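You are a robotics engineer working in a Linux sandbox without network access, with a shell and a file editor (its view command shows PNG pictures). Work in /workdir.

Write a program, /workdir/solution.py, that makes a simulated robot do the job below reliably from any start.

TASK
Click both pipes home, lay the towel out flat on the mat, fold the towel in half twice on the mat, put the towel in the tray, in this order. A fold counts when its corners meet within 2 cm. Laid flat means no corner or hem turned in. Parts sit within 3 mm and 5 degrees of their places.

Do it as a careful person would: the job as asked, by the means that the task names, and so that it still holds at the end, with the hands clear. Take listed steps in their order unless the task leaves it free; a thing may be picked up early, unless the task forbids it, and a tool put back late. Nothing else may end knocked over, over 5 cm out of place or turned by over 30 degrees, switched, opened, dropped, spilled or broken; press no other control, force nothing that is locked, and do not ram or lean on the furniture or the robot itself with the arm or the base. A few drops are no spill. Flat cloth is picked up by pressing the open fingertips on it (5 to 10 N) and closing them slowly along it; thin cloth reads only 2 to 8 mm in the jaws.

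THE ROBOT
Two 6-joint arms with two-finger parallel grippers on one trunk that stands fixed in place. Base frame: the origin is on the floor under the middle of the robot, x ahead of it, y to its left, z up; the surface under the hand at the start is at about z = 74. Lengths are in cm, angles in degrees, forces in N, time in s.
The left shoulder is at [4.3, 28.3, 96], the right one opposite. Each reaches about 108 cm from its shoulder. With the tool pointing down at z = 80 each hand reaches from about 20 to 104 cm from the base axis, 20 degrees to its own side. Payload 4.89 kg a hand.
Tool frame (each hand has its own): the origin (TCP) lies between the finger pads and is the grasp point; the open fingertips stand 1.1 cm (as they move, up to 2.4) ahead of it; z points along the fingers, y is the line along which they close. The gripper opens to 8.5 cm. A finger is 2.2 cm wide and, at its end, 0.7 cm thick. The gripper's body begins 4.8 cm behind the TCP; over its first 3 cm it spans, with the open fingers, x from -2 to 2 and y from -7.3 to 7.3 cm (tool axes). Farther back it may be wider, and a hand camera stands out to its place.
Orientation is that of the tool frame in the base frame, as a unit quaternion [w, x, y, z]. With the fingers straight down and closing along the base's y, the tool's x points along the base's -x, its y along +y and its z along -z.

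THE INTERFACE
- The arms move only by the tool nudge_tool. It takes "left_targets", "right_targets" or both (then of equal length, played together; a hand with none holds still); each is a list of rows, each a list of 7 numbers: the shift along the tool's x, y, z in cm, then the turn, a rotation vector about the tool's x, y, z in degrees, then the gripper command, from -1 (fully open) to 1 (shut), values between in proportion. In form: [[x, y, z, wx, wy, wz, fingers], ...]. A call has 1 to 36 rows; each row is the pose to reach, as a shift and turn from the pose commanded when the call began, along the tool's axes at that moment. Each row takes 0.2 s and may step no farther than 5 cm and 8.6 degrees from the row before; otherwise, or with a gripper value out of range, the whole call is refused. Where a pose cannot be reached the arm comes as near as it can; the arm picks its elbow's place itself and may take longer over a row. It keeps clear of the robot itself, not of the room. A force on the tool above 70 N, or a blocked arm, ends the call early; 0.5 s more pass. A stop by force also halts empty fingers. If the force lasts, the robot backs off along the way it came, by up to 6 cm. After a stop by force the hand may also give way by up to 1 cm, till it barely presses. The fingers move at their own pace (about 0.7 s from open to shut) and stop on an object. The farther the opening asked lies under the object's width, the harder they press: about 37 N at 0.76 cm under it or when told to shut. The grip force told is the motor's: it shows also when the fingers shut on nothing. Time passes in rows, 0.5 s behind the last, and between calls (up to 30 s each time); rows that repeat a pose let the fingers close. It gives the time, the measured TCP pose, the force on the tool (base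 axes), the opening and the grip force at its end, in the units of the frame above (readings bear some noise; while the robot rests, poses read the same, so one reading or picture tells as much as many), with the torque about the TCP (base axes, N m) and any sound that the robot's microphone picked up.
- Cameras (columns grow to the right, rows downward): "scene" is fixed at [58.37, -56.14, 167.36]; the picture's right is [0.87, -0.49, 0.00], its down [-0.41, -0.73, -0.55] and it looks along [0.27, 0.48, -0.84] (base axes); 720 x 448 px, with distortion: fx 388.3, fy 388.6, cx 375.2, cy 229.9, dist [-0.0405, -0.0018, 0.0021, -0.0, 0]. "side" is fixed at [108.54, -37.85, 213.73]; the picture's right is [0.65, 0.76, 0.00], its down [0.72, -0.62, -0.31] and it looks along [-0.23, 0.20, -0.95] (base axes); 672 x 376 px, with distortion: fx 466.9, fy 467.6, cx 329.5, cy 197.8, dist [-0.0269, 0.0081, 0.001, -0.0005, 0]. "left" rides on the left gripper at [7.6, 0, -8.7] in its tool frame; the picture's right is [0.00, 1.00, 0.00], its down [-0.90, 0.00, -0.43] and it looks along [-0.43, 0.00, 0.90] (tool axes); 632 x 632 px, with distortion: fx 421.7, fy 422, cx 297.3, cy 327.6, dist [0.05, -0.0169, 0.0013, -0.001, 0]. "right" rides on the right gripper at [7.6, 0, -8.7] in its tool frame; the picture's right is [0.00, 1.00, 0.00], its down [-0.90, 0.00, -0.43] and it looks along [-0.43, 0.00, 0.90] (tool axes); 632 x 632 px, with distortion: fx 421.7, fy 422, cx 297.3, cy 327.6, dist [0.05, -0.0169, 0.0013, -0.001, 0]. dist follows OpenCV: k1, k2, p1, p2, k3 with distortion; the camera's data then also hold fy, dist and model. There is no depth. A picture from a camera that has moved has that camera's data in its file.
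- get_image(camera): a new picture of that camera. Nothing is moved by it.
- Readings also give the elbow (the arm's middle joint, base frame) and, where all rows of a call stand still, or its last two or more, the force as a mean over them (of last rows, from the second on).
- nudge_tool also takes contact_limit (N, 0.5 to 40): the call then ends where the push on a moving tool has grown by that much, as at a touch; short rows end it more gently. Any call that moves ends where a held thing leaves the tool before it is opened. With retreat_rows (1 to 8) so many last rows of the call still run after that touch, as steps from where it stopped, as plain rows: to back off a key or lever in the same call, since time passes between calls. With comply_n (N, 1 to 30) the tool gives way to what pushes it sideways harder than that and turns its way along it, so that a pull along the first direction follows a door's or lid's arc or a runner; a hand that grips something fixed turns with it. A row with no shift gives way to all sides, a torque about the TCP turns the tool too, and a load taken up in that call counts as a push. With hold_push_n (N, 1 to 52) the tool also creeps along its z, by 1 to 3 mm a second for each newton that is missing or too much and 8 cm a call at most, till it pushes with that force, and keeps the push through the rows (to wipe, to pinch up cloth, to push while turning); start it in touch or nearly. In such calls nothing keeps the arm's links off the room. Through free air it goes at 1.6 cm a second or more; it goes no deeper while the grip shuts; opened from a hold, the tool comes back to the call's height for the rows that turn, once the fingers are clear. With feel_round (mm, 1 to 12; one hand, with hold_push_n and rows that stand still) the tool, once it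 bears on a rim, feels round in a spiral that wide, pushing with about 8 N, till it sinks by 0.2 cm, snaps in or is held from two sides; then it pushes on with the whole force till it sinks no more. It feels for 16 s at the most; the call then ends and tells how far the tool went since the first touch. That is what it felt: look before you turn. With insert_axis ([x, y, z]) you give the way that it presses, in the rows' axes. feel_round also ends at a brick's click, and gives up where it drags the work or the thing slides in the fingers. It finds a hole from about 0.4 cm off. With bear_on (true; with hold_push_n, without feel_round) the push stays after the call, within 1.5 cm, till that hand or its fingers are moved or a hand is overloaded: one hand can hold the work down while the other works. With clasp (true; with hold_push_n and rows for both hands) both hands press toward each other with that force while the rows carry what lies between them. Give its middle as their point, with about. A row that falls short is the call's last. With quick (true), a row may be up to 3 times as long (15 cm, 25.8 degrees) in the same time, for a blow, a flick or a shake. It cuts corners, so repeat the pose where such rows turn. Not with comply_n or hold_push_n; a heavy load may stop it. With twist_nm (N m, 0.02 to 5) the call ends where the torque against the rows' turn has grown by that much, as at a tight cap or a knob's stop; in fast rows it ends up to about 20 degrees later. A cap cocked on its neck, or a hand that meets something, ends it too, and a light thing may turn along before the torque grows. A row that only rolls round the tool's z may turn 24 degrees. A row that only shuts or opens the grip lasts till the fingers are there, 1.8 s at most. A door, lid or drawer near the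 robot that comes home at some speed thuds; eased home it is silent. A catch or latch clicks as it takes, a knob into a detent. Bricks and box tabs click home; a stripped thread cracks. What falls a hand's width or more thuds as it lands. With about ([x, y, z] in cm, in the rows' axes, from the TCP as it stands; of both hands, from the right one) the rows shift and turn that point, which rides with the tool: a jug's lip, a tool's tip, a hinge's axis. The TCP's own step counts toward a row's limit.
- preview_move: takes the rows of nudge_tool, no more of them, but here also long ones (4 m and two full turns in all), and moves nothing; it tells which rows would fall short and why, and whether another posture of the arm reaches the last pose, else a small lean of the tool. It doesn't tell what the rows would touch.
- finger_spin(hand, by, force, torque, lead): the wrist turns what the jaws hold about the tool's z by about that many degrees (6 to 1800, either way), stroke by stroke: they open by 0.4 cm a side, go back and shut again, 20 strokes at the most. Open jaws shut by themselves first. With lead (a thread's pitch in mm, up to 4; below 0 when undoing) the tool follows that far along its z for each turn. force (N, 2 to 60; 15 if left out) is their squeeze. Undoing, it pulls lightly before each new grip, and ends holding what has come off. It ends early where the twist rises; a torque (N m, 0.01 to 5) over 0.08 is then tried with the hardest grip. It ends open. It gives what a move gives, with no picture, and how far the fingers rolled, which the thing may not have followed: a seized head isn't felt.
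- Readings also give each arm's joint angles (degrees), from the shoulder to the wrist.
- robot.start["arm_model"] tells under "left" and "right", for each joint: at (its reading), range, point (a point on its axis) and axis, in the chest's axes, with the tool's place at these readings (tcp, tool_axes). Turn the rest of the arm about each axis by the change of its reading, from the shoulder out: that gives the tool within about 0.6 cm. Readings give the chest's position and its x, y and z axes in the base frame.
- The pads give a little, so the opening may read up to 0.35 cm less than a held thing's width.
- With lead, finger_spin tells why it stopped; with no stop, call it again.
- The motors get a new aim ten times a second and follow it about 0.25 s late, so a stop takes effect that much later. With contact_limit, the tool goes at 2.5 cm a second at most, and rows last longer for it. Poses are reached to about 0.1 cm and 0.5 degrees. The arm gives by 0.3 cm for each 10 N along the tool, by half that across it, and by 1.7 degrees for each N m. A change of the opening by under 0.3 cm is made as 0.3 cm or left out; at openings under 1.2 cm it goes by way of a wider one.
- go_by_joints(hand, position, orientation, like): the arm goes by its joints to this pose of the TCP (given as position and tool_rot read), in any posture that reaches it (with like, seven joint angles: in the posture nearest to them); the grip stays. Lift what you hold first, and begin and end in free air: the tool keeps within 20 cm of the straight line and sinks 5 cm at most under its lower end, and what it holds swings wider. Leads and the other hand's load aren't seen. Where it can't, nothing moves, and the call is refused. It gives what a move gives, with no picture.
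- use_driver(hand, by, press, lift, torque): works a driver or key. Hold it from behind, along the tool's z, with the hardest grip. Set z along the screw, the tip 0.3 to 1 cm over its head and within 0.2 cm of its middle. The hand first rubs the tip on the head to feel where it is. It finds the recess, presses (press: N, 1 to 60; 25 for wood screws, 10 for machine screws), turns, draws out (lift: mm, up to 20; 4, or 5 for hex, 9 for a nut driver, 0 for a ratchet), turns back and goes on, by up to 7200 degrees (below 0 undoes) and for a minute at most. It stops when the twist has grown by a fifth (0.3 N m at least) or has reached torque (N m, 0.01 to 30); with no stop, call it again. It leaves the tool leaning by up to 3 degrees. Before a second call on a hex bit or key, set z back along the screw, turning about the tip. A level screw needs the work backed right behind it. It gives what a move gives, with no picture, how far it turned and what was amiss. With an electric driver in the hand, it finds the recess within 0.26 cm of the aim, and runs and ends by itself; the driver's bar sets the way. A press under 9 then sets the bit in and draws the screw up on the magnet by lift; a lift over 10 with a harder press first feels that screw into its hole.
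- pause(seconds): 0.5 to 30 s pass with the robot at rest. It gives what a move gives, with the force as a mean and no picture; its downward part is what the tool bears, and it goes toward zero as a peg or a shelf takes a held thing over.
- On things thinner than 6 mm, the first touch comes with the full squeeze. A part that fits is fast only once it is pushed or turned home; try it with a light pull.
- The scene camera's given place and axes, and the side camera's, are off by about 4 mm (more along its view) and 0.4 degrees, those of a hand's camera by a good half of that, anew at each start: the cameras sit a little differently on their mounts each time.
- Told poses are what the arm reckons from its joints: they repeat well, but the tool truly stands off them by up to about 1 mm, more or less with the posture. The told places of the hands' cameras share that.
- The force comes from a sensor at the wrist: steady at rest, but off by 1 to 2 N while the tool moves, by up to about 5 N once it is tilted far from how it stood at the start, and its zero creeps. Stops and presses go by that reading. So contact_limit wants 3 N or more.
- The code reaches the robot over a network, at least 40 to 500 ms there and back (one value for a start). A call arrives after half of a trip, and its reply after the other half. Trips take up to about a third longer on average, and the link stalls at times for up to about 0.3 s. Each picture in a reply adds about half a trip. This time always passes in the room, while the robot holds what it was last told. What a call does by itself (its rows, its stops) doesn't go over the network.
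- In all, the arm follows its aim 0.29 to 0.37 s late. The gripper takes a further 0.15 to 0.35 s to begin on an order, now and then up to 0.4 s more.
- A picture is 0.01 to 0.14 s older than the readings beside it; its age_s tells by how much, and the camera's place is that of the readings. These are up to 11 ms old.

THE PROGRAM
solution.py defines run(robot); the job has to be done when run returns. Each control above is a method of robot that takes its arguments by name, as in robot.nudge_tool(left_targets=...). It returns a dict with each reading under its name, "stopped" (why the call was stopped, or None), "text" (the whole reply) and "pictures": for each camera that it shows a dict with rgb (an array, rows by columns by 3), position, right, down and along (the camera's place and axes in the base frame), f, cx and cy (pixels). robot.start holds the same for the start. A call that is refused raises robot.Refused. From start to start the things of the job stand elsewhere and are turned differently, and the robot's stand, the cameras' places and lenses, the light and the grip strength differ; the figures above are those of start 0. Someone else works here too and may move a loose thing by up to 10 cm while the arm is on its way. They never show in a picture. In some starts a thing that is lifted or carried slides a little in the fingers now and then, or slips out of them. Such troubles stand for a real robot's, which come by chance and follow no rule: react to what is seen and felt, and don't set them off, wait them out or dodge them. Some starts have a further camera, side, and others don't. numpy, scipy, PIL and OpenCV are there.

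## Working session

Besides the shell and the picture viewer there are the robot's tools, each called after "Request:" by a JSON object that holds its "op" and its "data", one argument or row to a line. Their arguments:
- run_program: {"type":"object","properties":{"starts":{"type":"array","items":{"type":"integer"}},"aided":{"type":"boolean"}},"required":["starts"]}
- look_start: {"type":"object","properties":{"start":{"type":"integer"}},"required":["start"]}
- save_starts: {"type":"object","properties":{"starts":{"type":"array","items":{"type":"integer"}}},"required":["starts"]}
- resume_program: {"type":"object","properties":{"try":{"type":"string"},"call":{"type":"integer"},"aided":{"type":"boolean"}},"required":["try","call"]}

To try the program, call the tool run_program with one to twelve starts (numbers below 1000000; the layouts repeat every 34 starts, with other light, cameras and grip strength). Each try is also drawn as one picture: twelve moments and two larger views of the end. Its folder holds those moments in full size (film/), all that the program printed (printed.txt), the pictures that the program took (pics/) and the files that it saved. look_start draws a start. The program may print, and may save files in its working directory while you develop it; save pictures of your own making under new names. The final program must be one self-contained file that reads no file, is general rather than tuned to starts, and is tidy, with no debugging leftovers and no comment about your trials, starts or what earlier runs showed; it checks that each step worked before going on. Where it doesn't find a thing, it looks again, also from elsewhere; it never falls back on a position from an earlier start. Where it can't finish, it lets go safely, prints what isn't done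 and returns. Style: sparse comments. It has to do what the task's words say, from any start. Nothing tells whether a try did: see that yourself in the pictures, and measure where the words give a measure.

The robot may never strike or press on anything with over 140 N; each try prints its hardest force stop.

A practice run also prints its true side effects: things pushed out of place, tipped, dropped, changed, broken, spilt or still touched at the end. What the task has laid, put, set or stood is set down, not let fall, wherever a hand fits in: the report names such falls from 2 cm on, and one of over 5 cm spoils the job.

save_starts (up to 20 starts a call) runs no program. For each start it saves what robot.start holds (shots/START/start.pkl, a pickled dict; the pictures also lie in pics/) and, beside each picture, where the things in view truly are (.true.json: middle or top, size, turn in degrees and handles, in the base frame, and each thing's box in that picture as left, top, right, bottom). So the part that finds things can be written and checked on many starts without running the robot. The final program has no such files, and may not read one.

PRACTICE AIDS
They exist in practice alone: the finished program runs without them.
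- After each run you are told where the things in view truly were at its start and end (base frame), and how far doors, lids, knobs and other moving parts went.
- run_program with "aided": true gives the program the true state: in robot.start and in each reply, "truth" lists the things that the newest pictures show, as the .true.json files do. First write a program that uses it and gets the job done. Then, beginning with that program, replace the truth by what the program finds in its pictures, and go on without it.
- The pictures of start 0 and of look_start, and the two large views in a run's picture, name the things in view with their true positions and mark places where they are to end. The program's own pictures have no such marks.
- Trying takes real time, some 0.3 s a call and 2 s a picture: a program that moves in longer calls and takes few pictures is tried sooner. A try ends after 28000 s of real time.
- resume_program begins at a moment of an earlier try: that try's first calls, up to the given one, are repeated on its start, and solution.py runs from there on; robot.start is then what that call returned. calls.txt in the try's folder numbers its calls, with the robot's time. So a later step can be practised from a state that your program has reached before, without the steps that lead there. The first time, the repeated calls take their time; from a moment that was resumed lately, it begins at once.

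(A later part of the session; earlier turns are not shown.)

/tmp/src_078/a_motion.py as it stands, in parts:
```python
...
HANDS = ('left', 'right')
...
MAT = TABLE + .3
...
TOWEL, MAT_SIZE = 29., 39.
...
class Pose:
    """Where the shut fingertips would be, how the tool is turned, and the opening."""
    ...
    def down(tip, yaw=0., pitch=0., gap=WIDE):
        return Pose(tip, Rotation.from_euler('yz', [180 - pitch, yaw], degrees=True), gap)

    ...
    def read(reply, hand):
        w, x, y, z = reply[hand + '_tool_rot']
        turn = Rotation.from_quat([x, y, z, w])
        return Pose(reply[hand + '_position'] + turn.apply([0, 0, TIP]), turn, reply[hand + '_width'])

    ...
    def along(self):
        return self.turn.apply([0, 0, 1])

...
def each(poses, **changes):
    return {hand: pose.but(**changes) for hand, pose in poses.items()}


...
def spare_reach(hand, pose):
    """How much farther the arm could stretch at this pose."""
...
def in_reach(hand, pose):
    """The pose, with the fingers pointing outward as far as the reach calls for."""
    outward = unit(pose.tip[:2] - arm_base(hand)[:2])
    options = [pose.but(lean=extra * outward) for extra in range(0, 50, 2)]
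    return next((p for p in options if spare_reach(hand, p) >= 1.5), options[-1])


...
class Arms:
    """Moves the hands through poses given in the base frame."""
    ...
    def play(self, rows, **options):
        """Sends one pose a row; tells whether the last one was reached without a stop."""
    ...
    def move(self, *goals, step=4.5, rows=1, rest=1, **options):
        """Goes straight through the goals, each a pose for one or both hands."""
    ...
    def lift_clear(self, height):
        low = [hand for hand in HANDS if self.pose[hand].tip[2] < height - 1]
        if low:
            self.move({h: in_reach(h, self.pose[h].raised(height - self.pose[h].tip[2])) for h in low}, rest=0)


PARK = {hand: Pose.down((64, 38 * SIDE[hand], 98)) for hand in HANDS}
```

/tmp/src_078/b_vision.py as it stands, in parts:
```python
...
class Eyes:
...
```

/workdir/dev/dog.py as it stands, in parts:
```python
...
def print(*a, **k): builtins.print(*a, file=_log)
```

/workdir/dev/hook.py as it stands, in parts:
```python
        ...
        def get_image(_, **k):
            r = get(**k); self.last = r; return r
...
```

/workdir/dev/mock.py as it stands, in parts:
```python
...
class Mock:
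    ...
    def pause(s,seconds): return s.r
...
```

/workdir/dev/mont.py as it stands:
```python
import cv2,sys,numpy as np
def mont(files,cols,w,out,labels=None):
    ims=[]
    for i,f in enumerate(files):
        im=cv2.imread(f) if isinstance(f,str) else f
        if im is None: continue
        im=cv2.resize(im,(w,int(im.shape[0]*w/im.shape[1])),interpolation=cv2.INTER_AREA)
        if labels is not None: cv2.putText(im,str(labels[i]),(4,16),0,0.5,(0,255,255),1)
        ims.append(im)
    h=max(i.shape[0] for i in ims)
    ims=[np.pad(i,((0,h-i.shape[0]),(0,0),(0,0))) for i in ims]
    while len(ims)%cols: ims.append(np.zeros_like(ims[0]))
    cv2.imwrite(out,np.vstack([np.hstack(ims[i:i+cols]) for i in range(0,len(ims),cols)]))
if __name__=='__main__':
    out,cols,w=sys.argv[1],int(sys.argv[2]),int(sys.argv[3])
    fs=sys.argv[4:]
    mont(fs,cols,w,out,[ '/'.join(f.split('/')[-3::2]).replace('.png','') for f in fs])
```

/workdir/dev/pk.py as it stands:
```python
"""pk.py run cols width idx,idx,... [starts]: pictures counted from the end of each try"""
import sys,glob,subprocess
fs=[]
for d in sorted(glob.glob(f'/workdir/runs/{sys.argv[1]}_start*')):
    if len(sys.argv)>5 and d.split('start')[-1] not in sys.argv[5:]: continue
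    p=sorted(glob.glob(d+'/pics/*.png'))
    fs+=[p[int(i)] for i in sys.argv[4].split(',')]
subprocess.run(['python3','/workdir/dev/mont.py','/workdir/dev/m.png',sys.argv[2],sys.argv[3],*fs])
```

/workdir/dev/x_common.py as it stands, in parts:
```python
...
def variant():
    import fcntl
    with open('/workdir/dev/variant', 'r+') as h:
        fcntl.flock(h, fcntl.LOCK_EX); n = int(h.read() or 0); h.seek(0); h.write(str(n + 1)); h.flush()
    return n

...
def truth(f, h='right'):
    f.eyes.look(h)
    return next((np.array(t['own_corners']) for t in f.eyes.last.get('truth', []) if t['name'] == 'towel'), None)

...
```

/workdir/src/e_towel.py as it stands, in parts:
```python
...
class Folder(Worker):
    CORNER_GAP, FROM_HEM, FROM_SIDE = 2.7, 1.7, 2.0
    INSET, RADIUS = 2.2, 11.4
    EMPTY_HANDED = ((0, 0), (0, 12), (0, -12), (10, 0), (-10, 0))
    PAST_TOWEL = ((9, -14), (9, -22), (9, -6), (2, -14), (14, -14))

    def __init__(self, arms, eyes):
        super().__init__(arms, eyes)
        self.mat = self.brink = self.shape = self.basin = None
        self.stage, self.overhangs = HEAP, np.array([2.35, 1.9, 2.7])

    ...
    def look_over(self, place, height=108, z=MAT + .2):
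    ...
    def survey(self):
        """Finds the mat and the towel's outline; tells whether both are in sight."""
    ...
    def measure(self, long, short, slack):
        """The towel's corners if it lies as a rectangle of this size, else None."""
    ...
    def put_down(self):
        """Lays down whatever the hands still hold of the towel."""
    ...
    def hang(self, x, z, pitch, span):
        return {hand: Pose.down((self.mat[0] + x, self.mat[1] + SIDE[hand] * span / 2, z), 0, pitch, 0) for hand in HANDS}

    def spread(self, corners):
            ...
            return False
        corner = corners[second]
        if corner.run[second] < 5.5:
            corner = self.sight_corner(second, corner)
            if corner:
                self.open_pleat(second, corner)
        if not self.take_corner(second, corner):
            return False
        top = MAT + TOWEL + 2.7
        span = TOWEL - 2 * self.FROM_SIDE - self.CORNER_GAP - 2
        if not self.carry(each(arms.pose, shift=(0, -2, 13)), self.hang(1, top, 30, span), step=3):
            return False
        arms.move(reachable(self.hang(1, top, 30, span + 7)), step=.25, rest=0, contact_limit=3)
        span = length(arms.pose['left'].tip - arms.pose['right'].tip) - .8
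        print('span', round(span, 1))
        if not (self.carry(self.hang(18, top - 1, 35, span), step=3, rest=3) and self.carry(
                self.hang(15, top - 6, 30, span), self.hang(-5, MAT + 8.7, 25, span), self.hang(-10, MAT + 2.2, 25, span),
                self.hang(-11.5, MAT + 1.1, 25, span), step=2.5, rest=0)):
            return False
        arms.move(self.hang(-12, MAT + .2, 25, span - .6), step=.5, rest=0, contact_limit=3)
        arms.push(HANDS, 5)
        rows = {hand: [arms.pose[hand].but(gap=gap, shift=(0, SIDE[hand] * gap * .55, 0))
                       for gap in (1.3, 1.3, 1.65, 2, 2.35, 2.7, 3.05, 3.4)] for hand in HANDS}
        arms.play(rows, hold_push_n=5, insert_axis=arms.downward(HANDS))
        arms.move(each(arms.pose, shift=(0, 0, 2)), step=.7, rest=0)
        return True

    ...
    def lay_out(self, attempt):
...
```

View /workdir/dev/m.png

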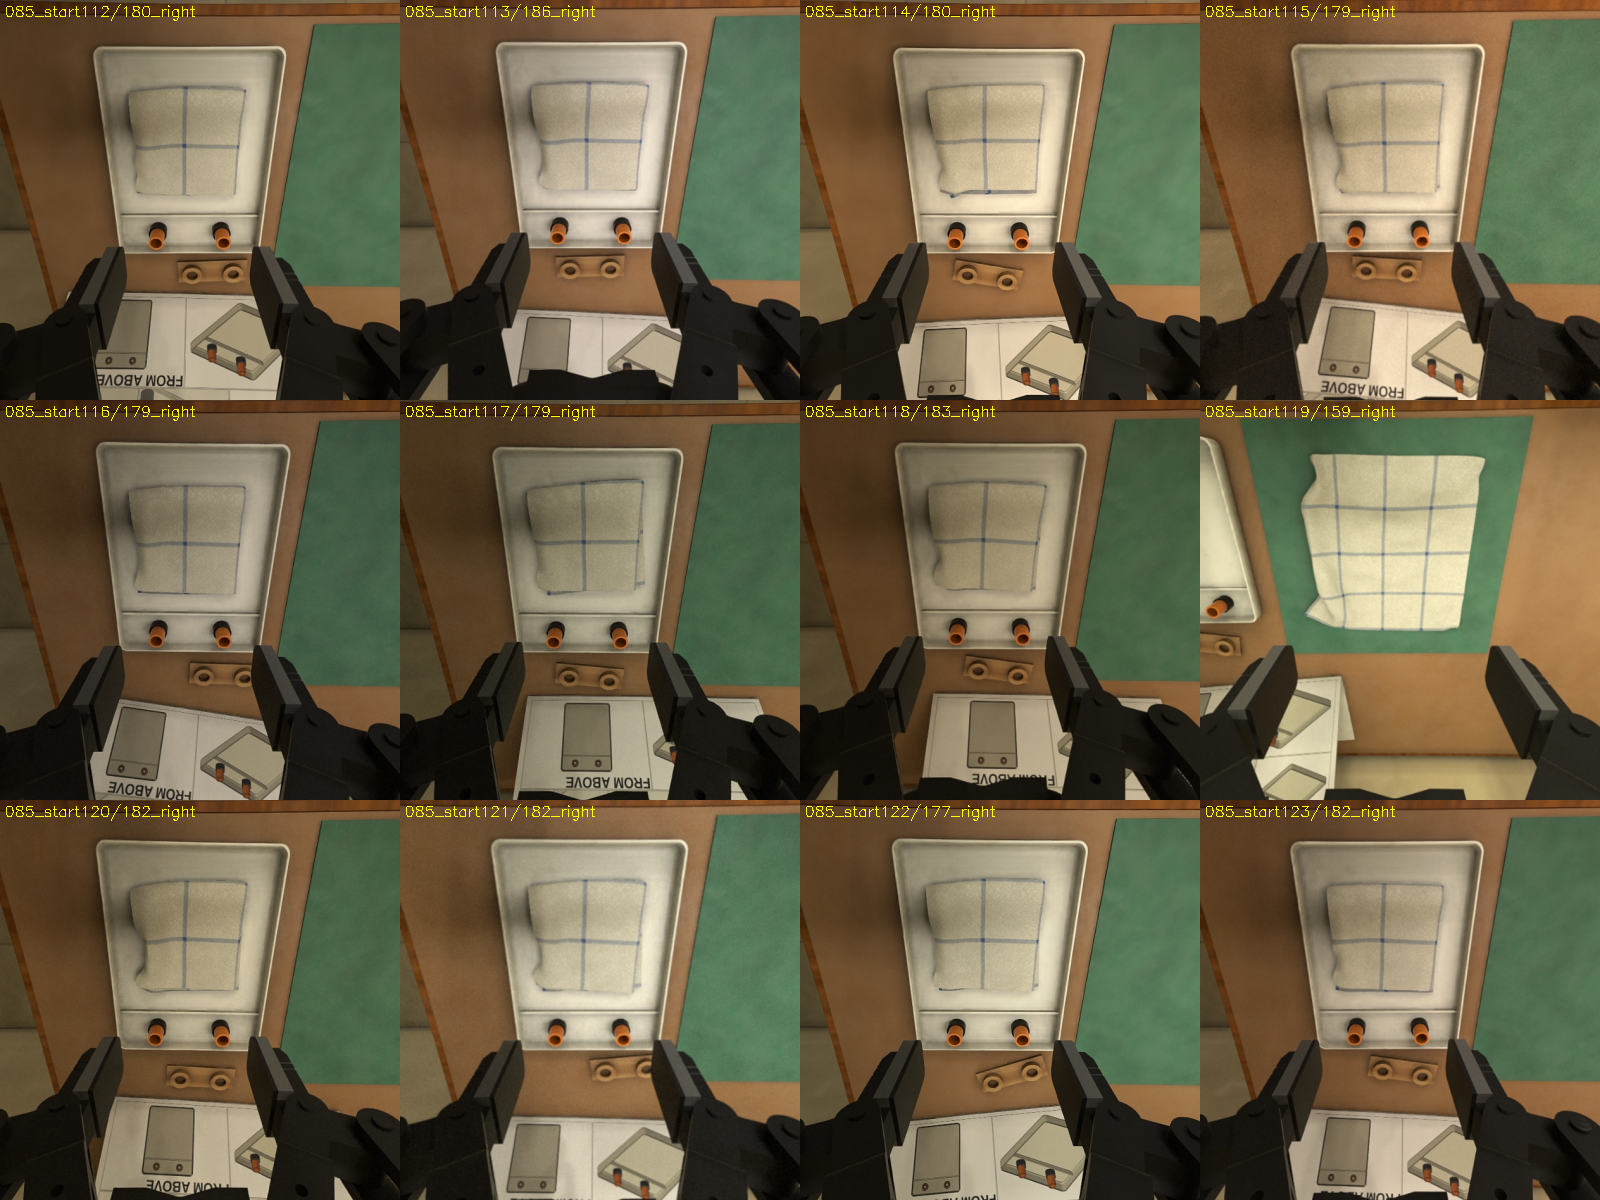

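```bash
cd /workdir; grep -v -E "blob|PUSHROWS" runs/085_start119/log.txt | sed -n '/lay out 0/,$p' | cut -c1-230; ls runs/085_start119/pics/*.png | tail -14; python3 dev/pk.py 085 4 400 -12,-11,-10,-9,-8,-7,-6,-5 119
```

```text
# lay out 0 pairs 1 area 276
 corner right [79.7 21.1] (array([80. , 20.9]), 84, {'left': np.float64(12.3), 'right': np.float64(9.5)})
pinched t 114.9 | r [78.33, 23.0, 75.67] F[0.4, 0.1, 0.0] w0.17  
      TRUTH 117.7 towel ([[74.5, 43.0, 74.1], [81.9, 38.4, 74.1], [78.2, 21.7, 75.0], [66.4, 36.3, 74.2]], 'top', 79.8, 'D', [8.7, 17.1, 18.8, 10.5, 21.6, 15.6])
 corner left [66.2 36.7] (array([65.9, 36.4]), 26, {'left': np.float64(3.8000000000000003), 'right': np.float64(10.600000000000001)})
taut t 130.3 | l [67.63, 36.03, 74.15] F[1.4, -2.4, 7.4] w0.0 | r [77.9, 11.88, 78.0] F[-0.2, 1.5, 0.2] w0.17  stopped in row 15 (right hand): the force on the tool changed by as much as was asked; the commanded pose now lies on t
      TRUTH 134.3 towel ([[76.4, 42.2, 74.1], [82.3, 36.8, 74.1], [77.0, 12.4, 75.8], [66.5, 36.2, 74.2]], 'top', 79.2, 'D', [8.0, 25.0, 26.1, 11.6, 29.9, 15.8])
 corner left [65.9 36.4] (array([66.2, 36.4]), 27, {'left': np.float64(13.9), 'right': np.float64(11.5)})
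pinched t 150.3 | l [68.48, 35.21, 75.81] F[0.5, 0.6, -0.2] w0.17 | r [77.12, 13.64, 76.52] F[0.3, 0.0, 0.4] w0.17  
carried t 154.9  
span 23.7
carried t 160.6  
carried t 165.4 | l [67.04, 14.12, 75.63] F[1.5, 1.0, 3.6] w0.17 | r [67.24, -9.89, 75.35] F[0.6, 1.0, 1.8] w0.17  
      TRUTH 176.6 towel ([[95.0, 17.0, 74.7], [90.2, -9.9, 74.4], [65.0, -12.3, 74.4], [65.5, 16.2, 74.4]], 'top', 76.1, 'D', [27.3, 25.3, 28.5, 29.5, 41.9, 35.9])
measure [[65.8, 16.9], [65.6, -12.7], [91.9, -12.1], [96.0, 16.8]] sides [29.6 26.3 29.2 30.3] diag 39.0 42.4 strays [1.  0.5] area 820
   pair [ 65.2 -12.5] [ 91.3 -12.1] hem 26 wind 0 doubt 4 8 rank 39
   pair [ 91.3 -12.1] [95.  16.8] hem 29 wind 7 doubt 8 2 rank 30
# lay out 1 pairs 1 area 820
 corner right [ 91.3 -12.1] (array([ 91.5, -11.6]), 89, {'left': np.float64(11.600000000000001), 'right': np.float64(14.4)})
pinched t 198.9 | r [89.59, -10.14, 76.13] F[0.2, -0.1, 0.2] w0.23  
      TRUTH 202.2 towel ([[95.6, 16.2, 74.6], [89.2, -9.6, 74.4], [66.4, -13.7, 74.4], [65.9, 15.2, 74.4]], 'top', 77.6, 'D', [26.6, 23.2, 28.9, 29.7, 41.8, 34.0])
 corner left [ 65.2 -12.5] (array([ 66.1, -14.2]), 86, {'left': np.float64(13.700000000000001), 'right': 29.0})
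 corner left [ 66.1 -14.2] (array([ 66.2, -14.2]), 86, {'left': np.float64(15.100000000000001), 'right': 29.0})
pinched t 214.9 | l [68.4, -12.46, 76.1] F[3.3, 0.2, -0.4] w0.17 | r [89.56, -10.17, 76.15] F[-2.3, -0.2, 0.7] w0.23  
carried t 219.5  
span 20.5
carried t 223.9  
carried t 228.6 | l [66.99, 12.5, 75.43] F[0.8, 0.6, 0.2] w0.17 | r [66.98, -8.44, 75.46] F[0.5, 1.0, 1.3] w0.23  
      TRUTH 239.9 towel ([[88.5, -14.3, 75.1], [67.7, -8.3, 74.4], [64.7, 15.5, 74.4], [93.6, 13.7, 74.4]], 'top', 77.3, 'D', [21.7, 24.0, 29.0, 28.5, 38.1, 34.0])
measure [[65.2, 15.5], [64.6, -10.9], [92.7, -12.8], [94.5, 13.6]] sides [26.4 28.2 26.5 29.4] diag 39.5 38.6 strays [1.7 1.7] area 749
   pair [64.6 -9.7] [ 88.7 -14.5] hem 27 wind 164 doubt 5 7 rank 13
   pair [ 88.7 -14.5] [93.5 13.6] hem 30 wind 41 doubt 7 8 rank 22
   pair [93.5 13.6] [64.9 15.5] hem 28 wind 0 doubt 8 3 rank 42
   pair [64.9 15.5] [64.6 -9.7] hem 25 wind 1 doubt 3 5 rank 39
# lay out 2 pairs 3 area 749
 corner right [64.9 15.5] (array([64.8, 15.5]), -86, {'left': np.float64(27.5), 'right': np.float64(17.0)})
pinched t 261.1 | r [67.07, 13.78, 75.94] F[0.4, 0.5, -0.1] w0.23  
   NOT ARRIVED 262.3 None {'left': [-27.3, 28.4, 13.9]}
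   TEXT clock: 262.3 | left_position: [65.34, 36.59, 99.51] | left_tool_rot: [0.005, 0.031, 0.999, -0.004] | left_wrist_force: [0.2, 0.3, -0.1] | left_ft_torque: [-0.05, 0.01, 0.0] | left_width: 8.51 | left_grasp_force: 0.1 | left
      TRUTH 262.3 towel ([[89.3, -13.8, 75.1], [67.1, -8.1, 74.4], [66.9, 15.5, 75.6], [92.5, 15.0, 74.4]], 'top', 77.3, 'D', [22.9, 23.6, 25.6, 29.0, 36.9, 34.3])
 corner left [93.5 13.6] (array([70.5, 23.5]), -68, {'left': np.float64(3.3000000000000003), 'right': np.float64(3.9000000000000004)})
   NOT ARRIVED 267.3 None {'right': [0.0, -1.6, -3.8]}
   TEXT clock: 267.3 | left_position: [65.32, 36.62, 99.52] | left_tool_rot: [0.006, 0.031, 0.999, -0.005] | left_wrist_force: [0.2, 0.6, -0.1] | left_ft_torque: [-0.11, 0.01, 0.01] | left_width: 8.51 | left_grasp_force: 0.0 | lef
      TRUTH 272.5 towel ([[89.3, -13.8, 75.2], [67.1, -8.1, 74.4], [64.5, 15.8, 74.5], [92.5, 15.0, 74.4]], 'top', 77.3, 'D', [22.9, 24.0, 28.0, 29.0, 38.6, 34.3])
measure [[64.2, 15.5], [63.8, -10.5], [92.6, -12.2], [93.2, 15.0]] sides [26.  28.9 27.2 29. ] diag 39.7 38.9 strays [1.8 1.8] area 760
   pair [63.8 -9.5] [ 89.6 -14.1] hem 28 wind 93 doubt 7 6 rank 18
   pair [ 89.6 -14.1] [92.3 14.9] hem 30 wind 18 doubt 6 7 rank 26
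   pair [92.3 14.9] [64.5 15.9] hem 28 wind 13 doubt 7 4 rank 37
   pair [64.5 15.9] [63.8 -9.5] hem 25 wind 0 doubt 4 7 rank 32
# lay out 3 pairs 3 area 760
runs/085_start119/pics/058_right.png
runs/085_start119/pics/061_left.png
runs/085_start119/pics/063_left.png
runs/085_start119/pics/067_right.png
runs/085_start119/pics/076_left.png
runs/085_start119/pics/087_left.png
runs/085_start119/pics/108_right.png
runs/085_start119/pics/111_right.png
runs/085_start119/pics/120_left.png
runs/085_start119/pics/122_left.png
runs/085_start119/pics/141_right.png
runs/085_start119/pics/144_right.png
runs/085_start119/pics/153_left.png
runs/085_start119/pics/159_right.png
```

View /workdir/dev/m.png

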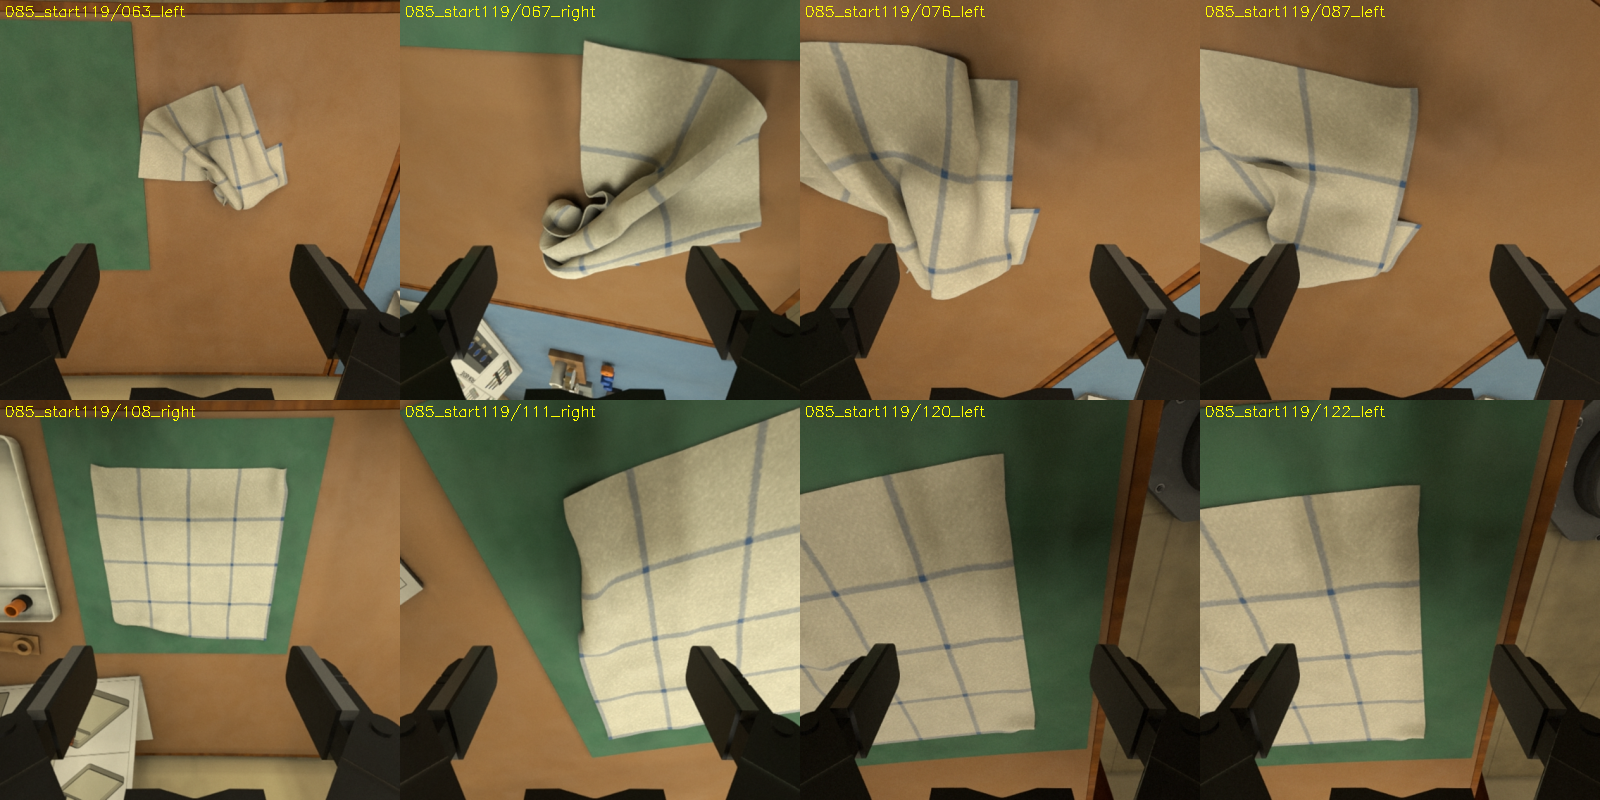

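```bash
cd /workdir; sed -i 's/INSET, RADIUS = 2.2, 11.4/INSET, RADIUS = 2.2, 11.95/' src/e_towel.py
cat > dev/x6.py <<'E'
def run(robot):
    arms = Arms(robot); eyes = Eyes(robot, arms); f = Folder(arms, eyes); f.basin = (np.array([73.1, -32.8]), 0.)
    arms.lift_clear(100); arms.move(PARK); f.survey(); f.look_over(f.mat); f.survey()
    carry = f.carry
    def note(tag):
        C = truth(f)
        print('# H', tag, (C[0] - arms.pose['left'].tip).round(1), (C[1] - arms.pose['right'].tip).round(1))
        robot.get_image(camera='scene')
    def spy(*way, **o):
        if o.get('rest') == 3:
            arms.move(arms.pose, rows=6); note('first')
            robot.pause(seconds=10); note('waited')
            here = dict(arms.pose)
            up = each(here, shift=(0, 0, 12))
            arms.move(up)
            arms.play({h: [here[h], up[h], here[h], up[h], here[h], here[h]] for h in HANDS}, quick=True); arms.move(here, rows=8); note('vshake')
            a, b = each(here, shift=(-7, 0, 0)), each(here, shift=(7, 0, 0))
            arms.play({h: [a[h], b[h], a[h], b[h], a[h], here[h], here[h]] for h in HANDS}, quick=True); arms.move(here, rows=15); note('hshake')
        return carry(*way, **o)
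    f.carry = spy
    f.lay_out(0); f.put_down(); f.survey(); f.measure(TOWEL, TOWEL, 1)
E
dev/mk.sh 1500 src/[a-y]_*.py dev/hook.py dev/x_common.py dev/x6.py; for s in 112 113 114 115 116 117 118 119 120 121 122 123; do grep -A4 "^span" runs/085_start$s/log.txt | grep TRUTH | head -1 | sed 's/.*towel//' ; done
```

```text
 ([[94.0, 16.7, 74.7], [93.7, -11.6, 74.7], [64.6, -13.1, 74.4], [65.4, 15.7, 74.4]], 'top', 75.4, 'D', [28.3, 29.1, 28.8, 28.6, 41.9, 39.3])
 ([[93.4, 17.8, 74.7], [93.9, -10.4, 74.4], [64.8, -12.7, 74.4], [65.0, 15.6, 74.4]], 'top', 75.5, 'D', [28.2, 29.2, 28.3, 28.5, 41.8, 38.9])
 ([[94.5, 16.1, 74.7], [93.3, -12.5, 74.9], [64.1, -12.6, 74.4], [66.3, 16.0, 74.4]], 'top', 75.5, 'D', [28.6, 29.2, 28.7, 28.2, 41.8, 39.3])
 ([[93.3, 16.4, 74.8], [93.6, -11.9, 74.6], [64.4, -13.5, 74.4], [64.7, 14.7, 74.4]], 'top', 75.3, 'D', [28.3, 29.2, 28.2, 28.7, 41.6, 39.3])
 ([[94.1, 16.8, 74.7], [94.1, -11.6, 75.2], [65.1, -13.7, 74.5], [65.2, 15.5, 74.4]], 'top', 75.4, 'D', [28.4, 29.1, 29.2, 28.9, 42.1, 39.6])
 ([[93.3, 17.1, 74.7], [93.9, -11.4, 74.6], [64.8, -13.3, 74.4], [64.5, 15.2, 74.4]], 'top', 75.3, 'D', [28.5, 29.2, 28.5, 28.9, 41.7, 39.6])
 ([[94.1, 17.6, 74.7], [94.6, -10.7, 74.4], [65.4, -13.3, 74.4], [65.2, 16.0, 74.4]], 'top', 75.3, 'D', [28.3, 29.3, 29.3, 28.9, 42.2, 39.7])
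 ([[95.0, 17.0, 74.7], [90.2, -9.9, 74.4], [65.0, -12.3, 74.4], [65.5, 16.2, 74.4]], 'top', 76.1, 'D', [27.3, 25.3, 28.5, 29.5, 41.9, 35.9])
 ([[95.1, 16.2, 74.7], [93.9, -12.4, 74.5], [64.5, -12.3, 74.4], [65.7, 16.6, 74.4]], 'top', 75.1, 'D', [28.6, 29.4, 28.9, 29.4, 41.8, 40.5])
 ([[93.5, 16.8, 74.8], [94.0, -10.9, 74.5], [65.0, -13.6, 74.4], [64.8, 15.3, 74.4]], 'top', 75.5, 'D', [27.7, 29.1, 28.9, 28.7, 41.7, 39.2])
 ([[93.8, 17.1, 74.7], [94.1, -11.4, 74.4], [64.9, -13.3, 74.4], [64.9, 15.8, 74.4]], 'top', 75.2, 'D', [28.5, 29.3, 29.1, 28.9, 41.9, 39.9])
 ([[93.4, 17.9, 74.7], [94.1, -10.4, 74.9], [65.0, -12.7, 74.4], [64.6, 15.9, 74.4]], 'top', 75.5, 'D', [28.3, 29.2, 28.6, 28.9, 41.7, 39.5])
```

Request:
{"op": "run_program", "data": {
  "starts": [118,119,120,121],
  "aided": true
}}

```text
start 118: the program ran to its end; ended at 116 s after 62 calls; force stops 0; side effects: none; picture: runs/086_start118/film.png
truly, at the start (base frame, cm): overflow pipe middle [96.6, -27.7, 76.6], turned 171.0 degrees; overflow pipe middle [95.5, -34.6, 76.6], turned 171.0 degrees; towel middle [77.6, 34.7, 75.7], its own corners [[74.4, 43.0, 74.1], [81.9, 38.4, 74.1], [79.9, 20.9, 74.5], [66.4, 36.3, 74.2]], 32% lying open; mat top [79.0, 1.7, 74.3], turned -90.0 degrees; wet tray top [73.1, -32.8, 74.4], turned -90.0 degrees
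truly, at the end (base frame, cm): overflow pipe middle [96.6, -27.7, 76.6], turned 171.0 degrees; overflow pipe middle [95.5, -34.6, 76.6], turned 171.0 degrees; towel middle [80.2, 2.3, 74.4], its own corners [[94.5, 17.7, 74.7], [94.9, -11.6, 74.4], [65.8, -12.8, 74.4], [65.6, 16.5, 74.4]], 99% lying open; mat top [79.0, 1.7, 74.3], turned -90.0 degrees; wet tray top [73.1, -32.8, 74.4], turned -90.0 degrees

start 119: the program ran to its end; ended at 131 s after 62 calls; force stops 0; side effects: none; picture: runs/086_start119/film.png
truly, at the start (base frame, cm): overflow pipe middle [96.2, -29.9, 76.6], turned 172.0 degrees; overflow pipe middle [95.2, -36.9, 76.6], turned 172.0 degrees; towel middle [77.6, 34.7, 75.7], its own corners [[74.4, 43.0, 74.1], [81.9, 38.4, 74.1], [79.9, 20.9, 74.5], [66.4, 36.3, 74.2]], 32% lying open; mat top [79.0, 1.7, 74.3], turned -90.0 degrees; wet tray top [73.1, -32.8, 74.4], turned -90.0 degrees; tray middle [76.0, -32.8, 75.4], turned -90.0 degrees; pipe holder middle [95.7, -33.4, 74.8], turned -98.0 degrees
truly, at the end (base frame, cm): overflow pipe middle [96.2, -29.9, 76.6], turned 172.0 degrees; overflow pipe middle [95.2, -36.9, 76.6], turned 172.0 degrees; towel middle [79.9, 0.0, 74.5], its own corners [[91.9, 14.5, 74.4], [90.2, -14.8, 74.4], [64.6, -13.6, 74.5], [66.2, 14.8, 74.8]], 91% lying open; mat top [79.0, 1.7, 74.3], turned -90.0 degrees; wet tray top [73.1, -32.8, 74.4], turned -90.0 degrees

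start 120: the program ran to its end; ended at 125 s after 61 calls; force stops 0; side effects: none; picture: runs/086_start120/film.png
truly, at the start (base frame, cm): overflow pipe middle [97.2, -28.2, 76.6], turned 176.0 degrees; overflow pipe middle [96.7, -35.2, 76.6], turned 176.0 degrees; towel middle [77.6, 34.7, 75.7], its own corners [[74.4, 43.0, 74.1], [81.9, 38.4, 74.1], [79.9, 20.9, 74.5], [66.4, 36.3, 74.2]], 32% lying open; mat top [79.0, 1.7, 74.3], turned -90.0 degrees; wet tray top [73.1, -32.8, 74.4], turned -90.0 degrees
truly, at the end (base frame, cm): overflow pipe middle [97.2, -28.2, 76.6], turned 176.0 degrees; overflow pipe middle [96.7, -35.2, 76.6], turned 176.0 degrees; towel middle [79.9, 2.7, 74.4], its own corners [[93.6, 18.6, 74.4], [95.2, -10.4, 74.4], [65.8, -13.0, 74.4], [66.1, 14.8, 74.4]], 98% lying open; mat top [79.0, 1.7, 74.3], turned -90.0 degrees; wet tray top [73.1, -32.8, 74.4], turned -90.0 degrees

start 121: the program ran to its end; ended at 121 s after 61 calls; force stops 0; side effects: none; picture: runs/086_start121/film.png
truly, at the start (base frame, cm): overflow pipe middle [94.8, -23.2, 76.6], turned -174.0 degrees; overflow pipe middle [95.6, -30.2, 76.6], turned -174.0 degrees; towel middle [77.6, 34.7, 75.7], its own corners [[74.4, 43.0, 74.1], [81.9, 38.4, 74.1], [79.9, 20.9, 74.5], [66.4, 36.3, 74.2]], 32% lying open; mat top [79.0, 1.7, 74.3], turned -90.0 degrees; wet tray top [73.1, -32.8, 74.4], turned -90.0 degrees
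truly, at the end (base frame, cm): overflow pipe middle [94.8, -23.2, 76.6], turned -174.0 degrees; overflow pipe middle [95.6, -30.2, 76.6], turned -174.0 degrees; towel middle [79.3, 1.6, 74.4], its own corners [[93.6, 16.6, 74.7], [93.7, -12.6, 74.7], [64.6, -12.7, 74.4], [65.4, 15.3, 74.4]], 98% lying open; mat top [79.0, 1.7, 74.3], turned -90.0 degrees; wet tray top [73.1, -32.8, 74.4], turned -90.0 degrees
```

```bash
cd /workdir; for s in 118 119 120 121; do echo $s; grep -E "^# H|^span|NOT ARR|^measure" runs/086_start$s/log.txt | cut -c1-200; done; python3 - <<'E'
import glob
from PIL import Image
rows=[]
for s in (118,119,120,121):
    P=sorted(glob.glob(f'/workdir/runs/086_start{s}/pics/*scene.png'))[-4:]
    R=sorted(glob.glob(f'/workdir/runs/086_start{s}/pics/*right.png'))[-5:]
    rows.append([Image.open(p).resize((320,320)) for p in R])
m=Image.new('RGB',(1600,1280))
for i,r in enumerate(rows):
    for j,im in enumerate(r): m.paste(im,(320*j,320*i))
m.save('/workdir/dev/m.png')
E
```

```text
118
span 23.4
# H first [  1.5   3.3 -28.1] [  3.3   0.8 -27.8]
# H waited [  1.6   3.3 -28.1] [  3.1   0.8 -27.8]
# H vshake [  1.9   2.9 -28.2] [  3.8  -0.5 -27.7]
# H hshake [  2.6   2.9 -28.2] [  2.5  -1.6 -27.9]
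measure [[65.1, 15.8], [65.9, -13.4], [94.9, -12.0], [94.5, 16.7]] sides [29.2 29.  28.7 29.4] diag 40.7 41.5 strays [0.7 0.2] area 842
119
span 23.7
# H first [  0.6   1.1 -29.8] [  1.5  -0.8 -28.2]
# H waited [  0.7   1.1 -29.8] [  1.5  -0.8 -28.2]
# H vshake [  0.9   1.1 -29.8] [  1.4  -1.5 -28.4]
# H hshake [  0.6   1.2 -29.6] [  1.3  -2.7 -28.3]
measure [[66.1, 15.2], [65.0, -13.9], [91.6, -14.9], [93.7, 14.5]] sides [29.1 26.6 29.5 27.6] diag 39.5 40.3 strays [0.4 0.5] area 795
120
span 22.3
# H first [  1.3   3.5 -27.9] [  1.6  -0.6 -27.4]
# H waited [  1.5   3.6 -27.9] [  1.7  -0.6 -27.4]
# H vshake [  1.2   3.4 -27.9] [  1.9  -0.9 -27.4]
# H hshake [  1.5   2.9 -28.1] [  1.6  -2.4 -27.4]
measure [[64.4, 15.9], [66.3, -13.4], [95.0, -10.7], [93.4, 18.2]] sides [29.4 28.8 28.9 29. ] diag 40.5 41.6 strays [2.  0.4] area 836
121
span 22.1
# H first [  1.1   3.9 -27.6] [  1.1   0.2 -28.2]
# H waited [  1.    3.9 -27.6] [  1.2   0.2 -28.2]
# H vshake [  1.1   3.3 -27.9] [  1.3  -1.2 -28.2]
# H hshake [  1.9   3.2 -27.9] [  1.   -2.2 -28.3]
measure [[64.1, 15.8], [65.2, -13.6], [93.6, -13.0], [93.9, 16.2]] sides [29.4 28.5 29.2 29.8] diag 41.2 41.4 strays [1.4 0.6] area 848
```

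View /workdir/dev/m.png

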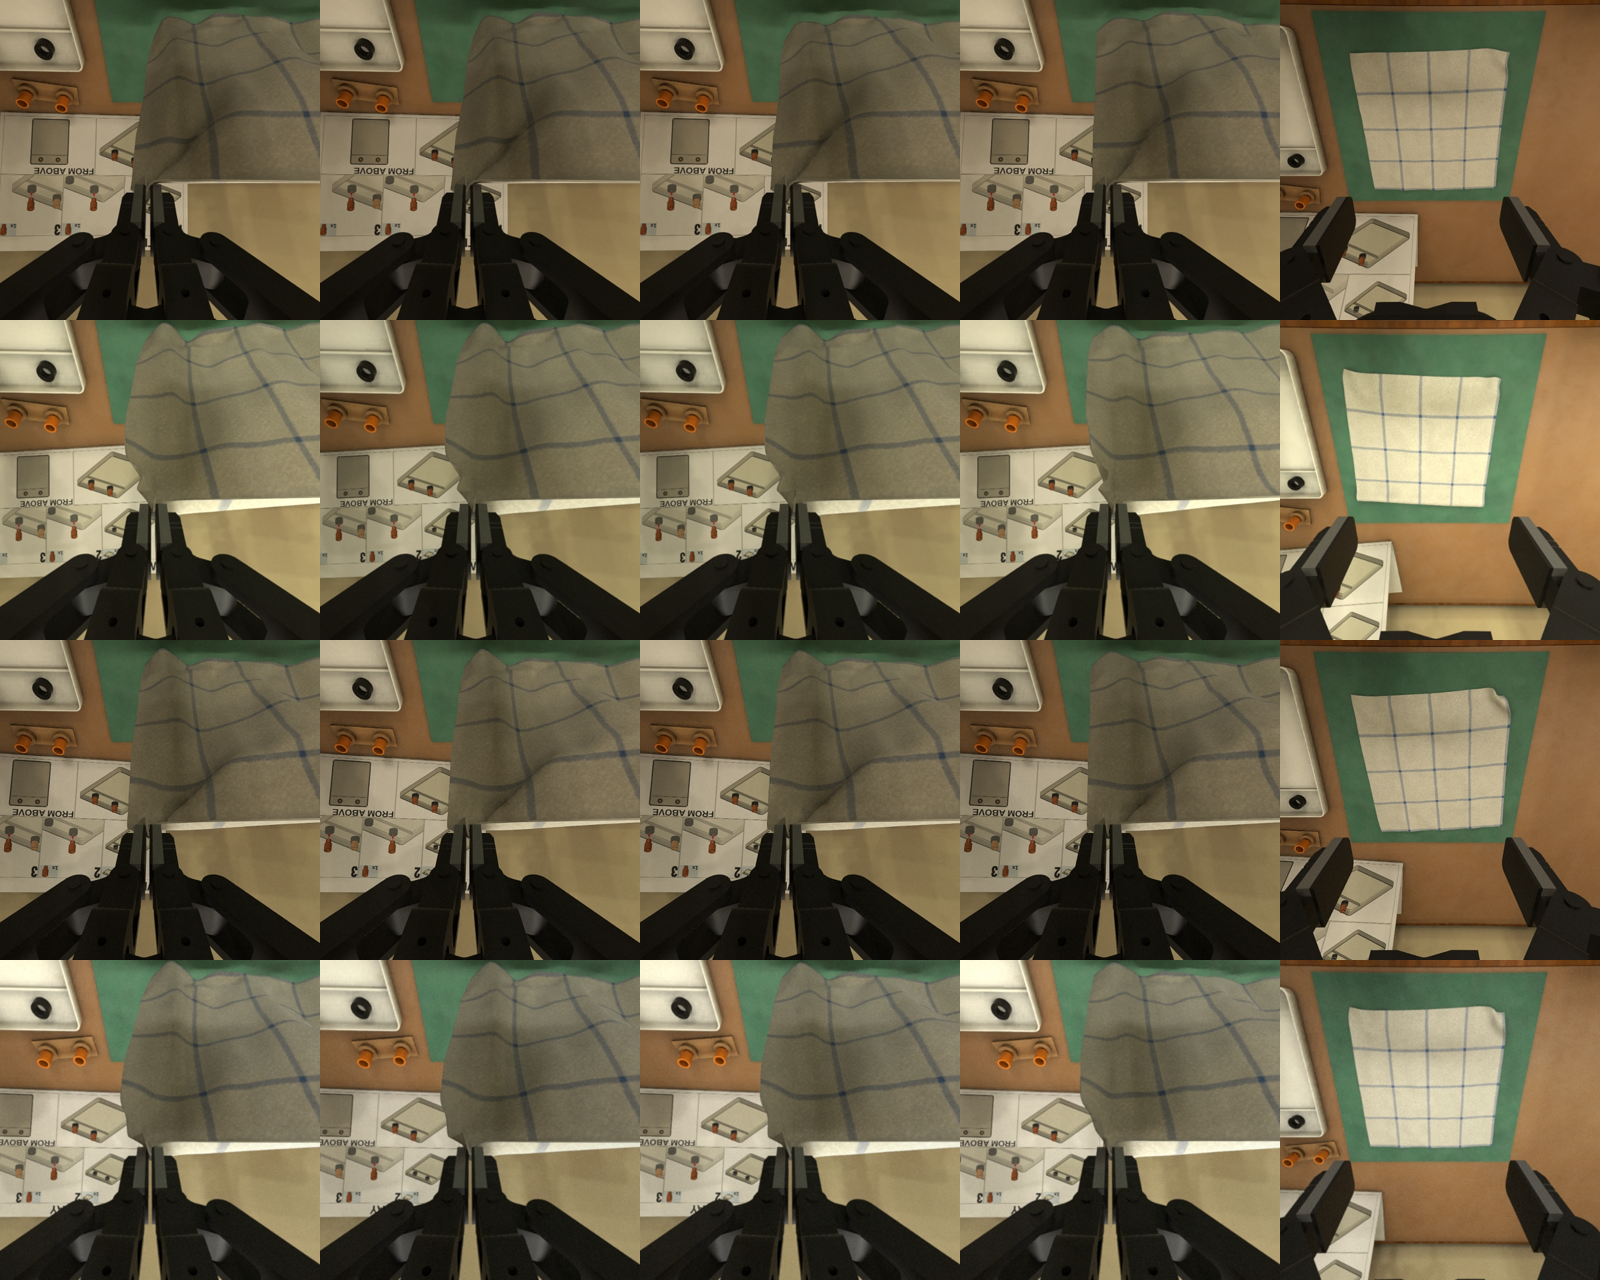

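```bash
cd /workdir; python3 - <<'E'
p='src/e_towel.py'; s=open(p).read()
s=s.replace("        top = MAT + TOWEL + 2.7\n","        top = MAT + TOWEL + 5.5\n")
old=s[s.index("        if not (self.carry(self.hang(18, top - 1"):s.index("        arms.move(self.hang(-12, MAT + .2")]
new='''        if not (self.carry(self.hang(19, top - .5, 35, span), self.hang(19, MAT + self.COURSE[0][1], 35, span), step=3, rest=3)
                and self.carry(*[self.hang(x, MAT + rise, pitch, span) for x, rise, pitch in self.COURSE[1:]], step=2.5, rest=0)):
            return False
'''
s=s.replace(old,new)
s=s.replace("    INSET, RADIUS =","    COURSE = ((19, 32, 35), (13, 26, 30), (-5, 8.7, 25), (-10, 2.2, 25), (-11.5, 1.1, 25))\n    INSET, RADIUS =")
open(p,'w').write(s)
exec(open('src/a_motion.py').read())
for x in (97,98,99):
  for z in (105,108.3):
    p=Pose.down((x,-10,z),0,35,0); q=in_reach('right',p); print(x,z,round(spare_reach('right',p),1),q.along.round(2), round(spare_reach('left',Pose.down((x,13.5,z),0,35,0)),1))
E
cat > dev/x6.py <<'E'
def run(robot):
    v = variant() % 3
    low = (0, 2, 2)[v]
    c = list(Folder.COURSE)
    if v == 2: c[1] = (14.5, 26, 30)
    c[0] = (c[0][0], c[0][1] - low, 35); c[1] = (c[1][0], c[1][1] - low, 30)
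    arms = Arms(robot); eyes = Eyes(robot, arms); f = Folder(arms, eyes); f.basin = (np.array([73.1, -32.8]), 0.)
    arms.lift_clear(100); arms.move(PARK); f.survey(); f.look_over(f.mat); f.survey()
    carry = f.carry
    def spy(*way, **o):
        if o.get('rest') == 3:
            C = truth(f); drop = arms.pose['left'].tip[2] - C[:2, 2].min()
            print('# H', v, (C[0] - arms.pose['left'].tip).round(1), (C[1] - arms.pose['right'].tip).round(1))
            if drop < 29.2: f.COURSE = c
        return carry(*way, **o)
    f.carry = spy
    f.lay_out(0); f.put_down(); f.survey(); f.measure(TOWEL, TOWEL, 1)
E
dev/mk.sh 1500 src/[a-y]_*.py dev/hook.py dev/x_common.py dev/x6.py
```

```text
97 105 4.6 [ 0.57  0.   -0.82] 5.8
97 108.3 3.5 [ 0.57  0.   -0.82] 4.7
98 105 3.7 [ 0.57  0.   -0.82] 5.0
98 108.3 2.6 [ 0.57  0.   -0.82] 3.8
99 105 2.8 [ 0.57  0.   -0.82] 4.1
99 108.3 1.7 [ 0.57  0.   -0.82] 2.9
```

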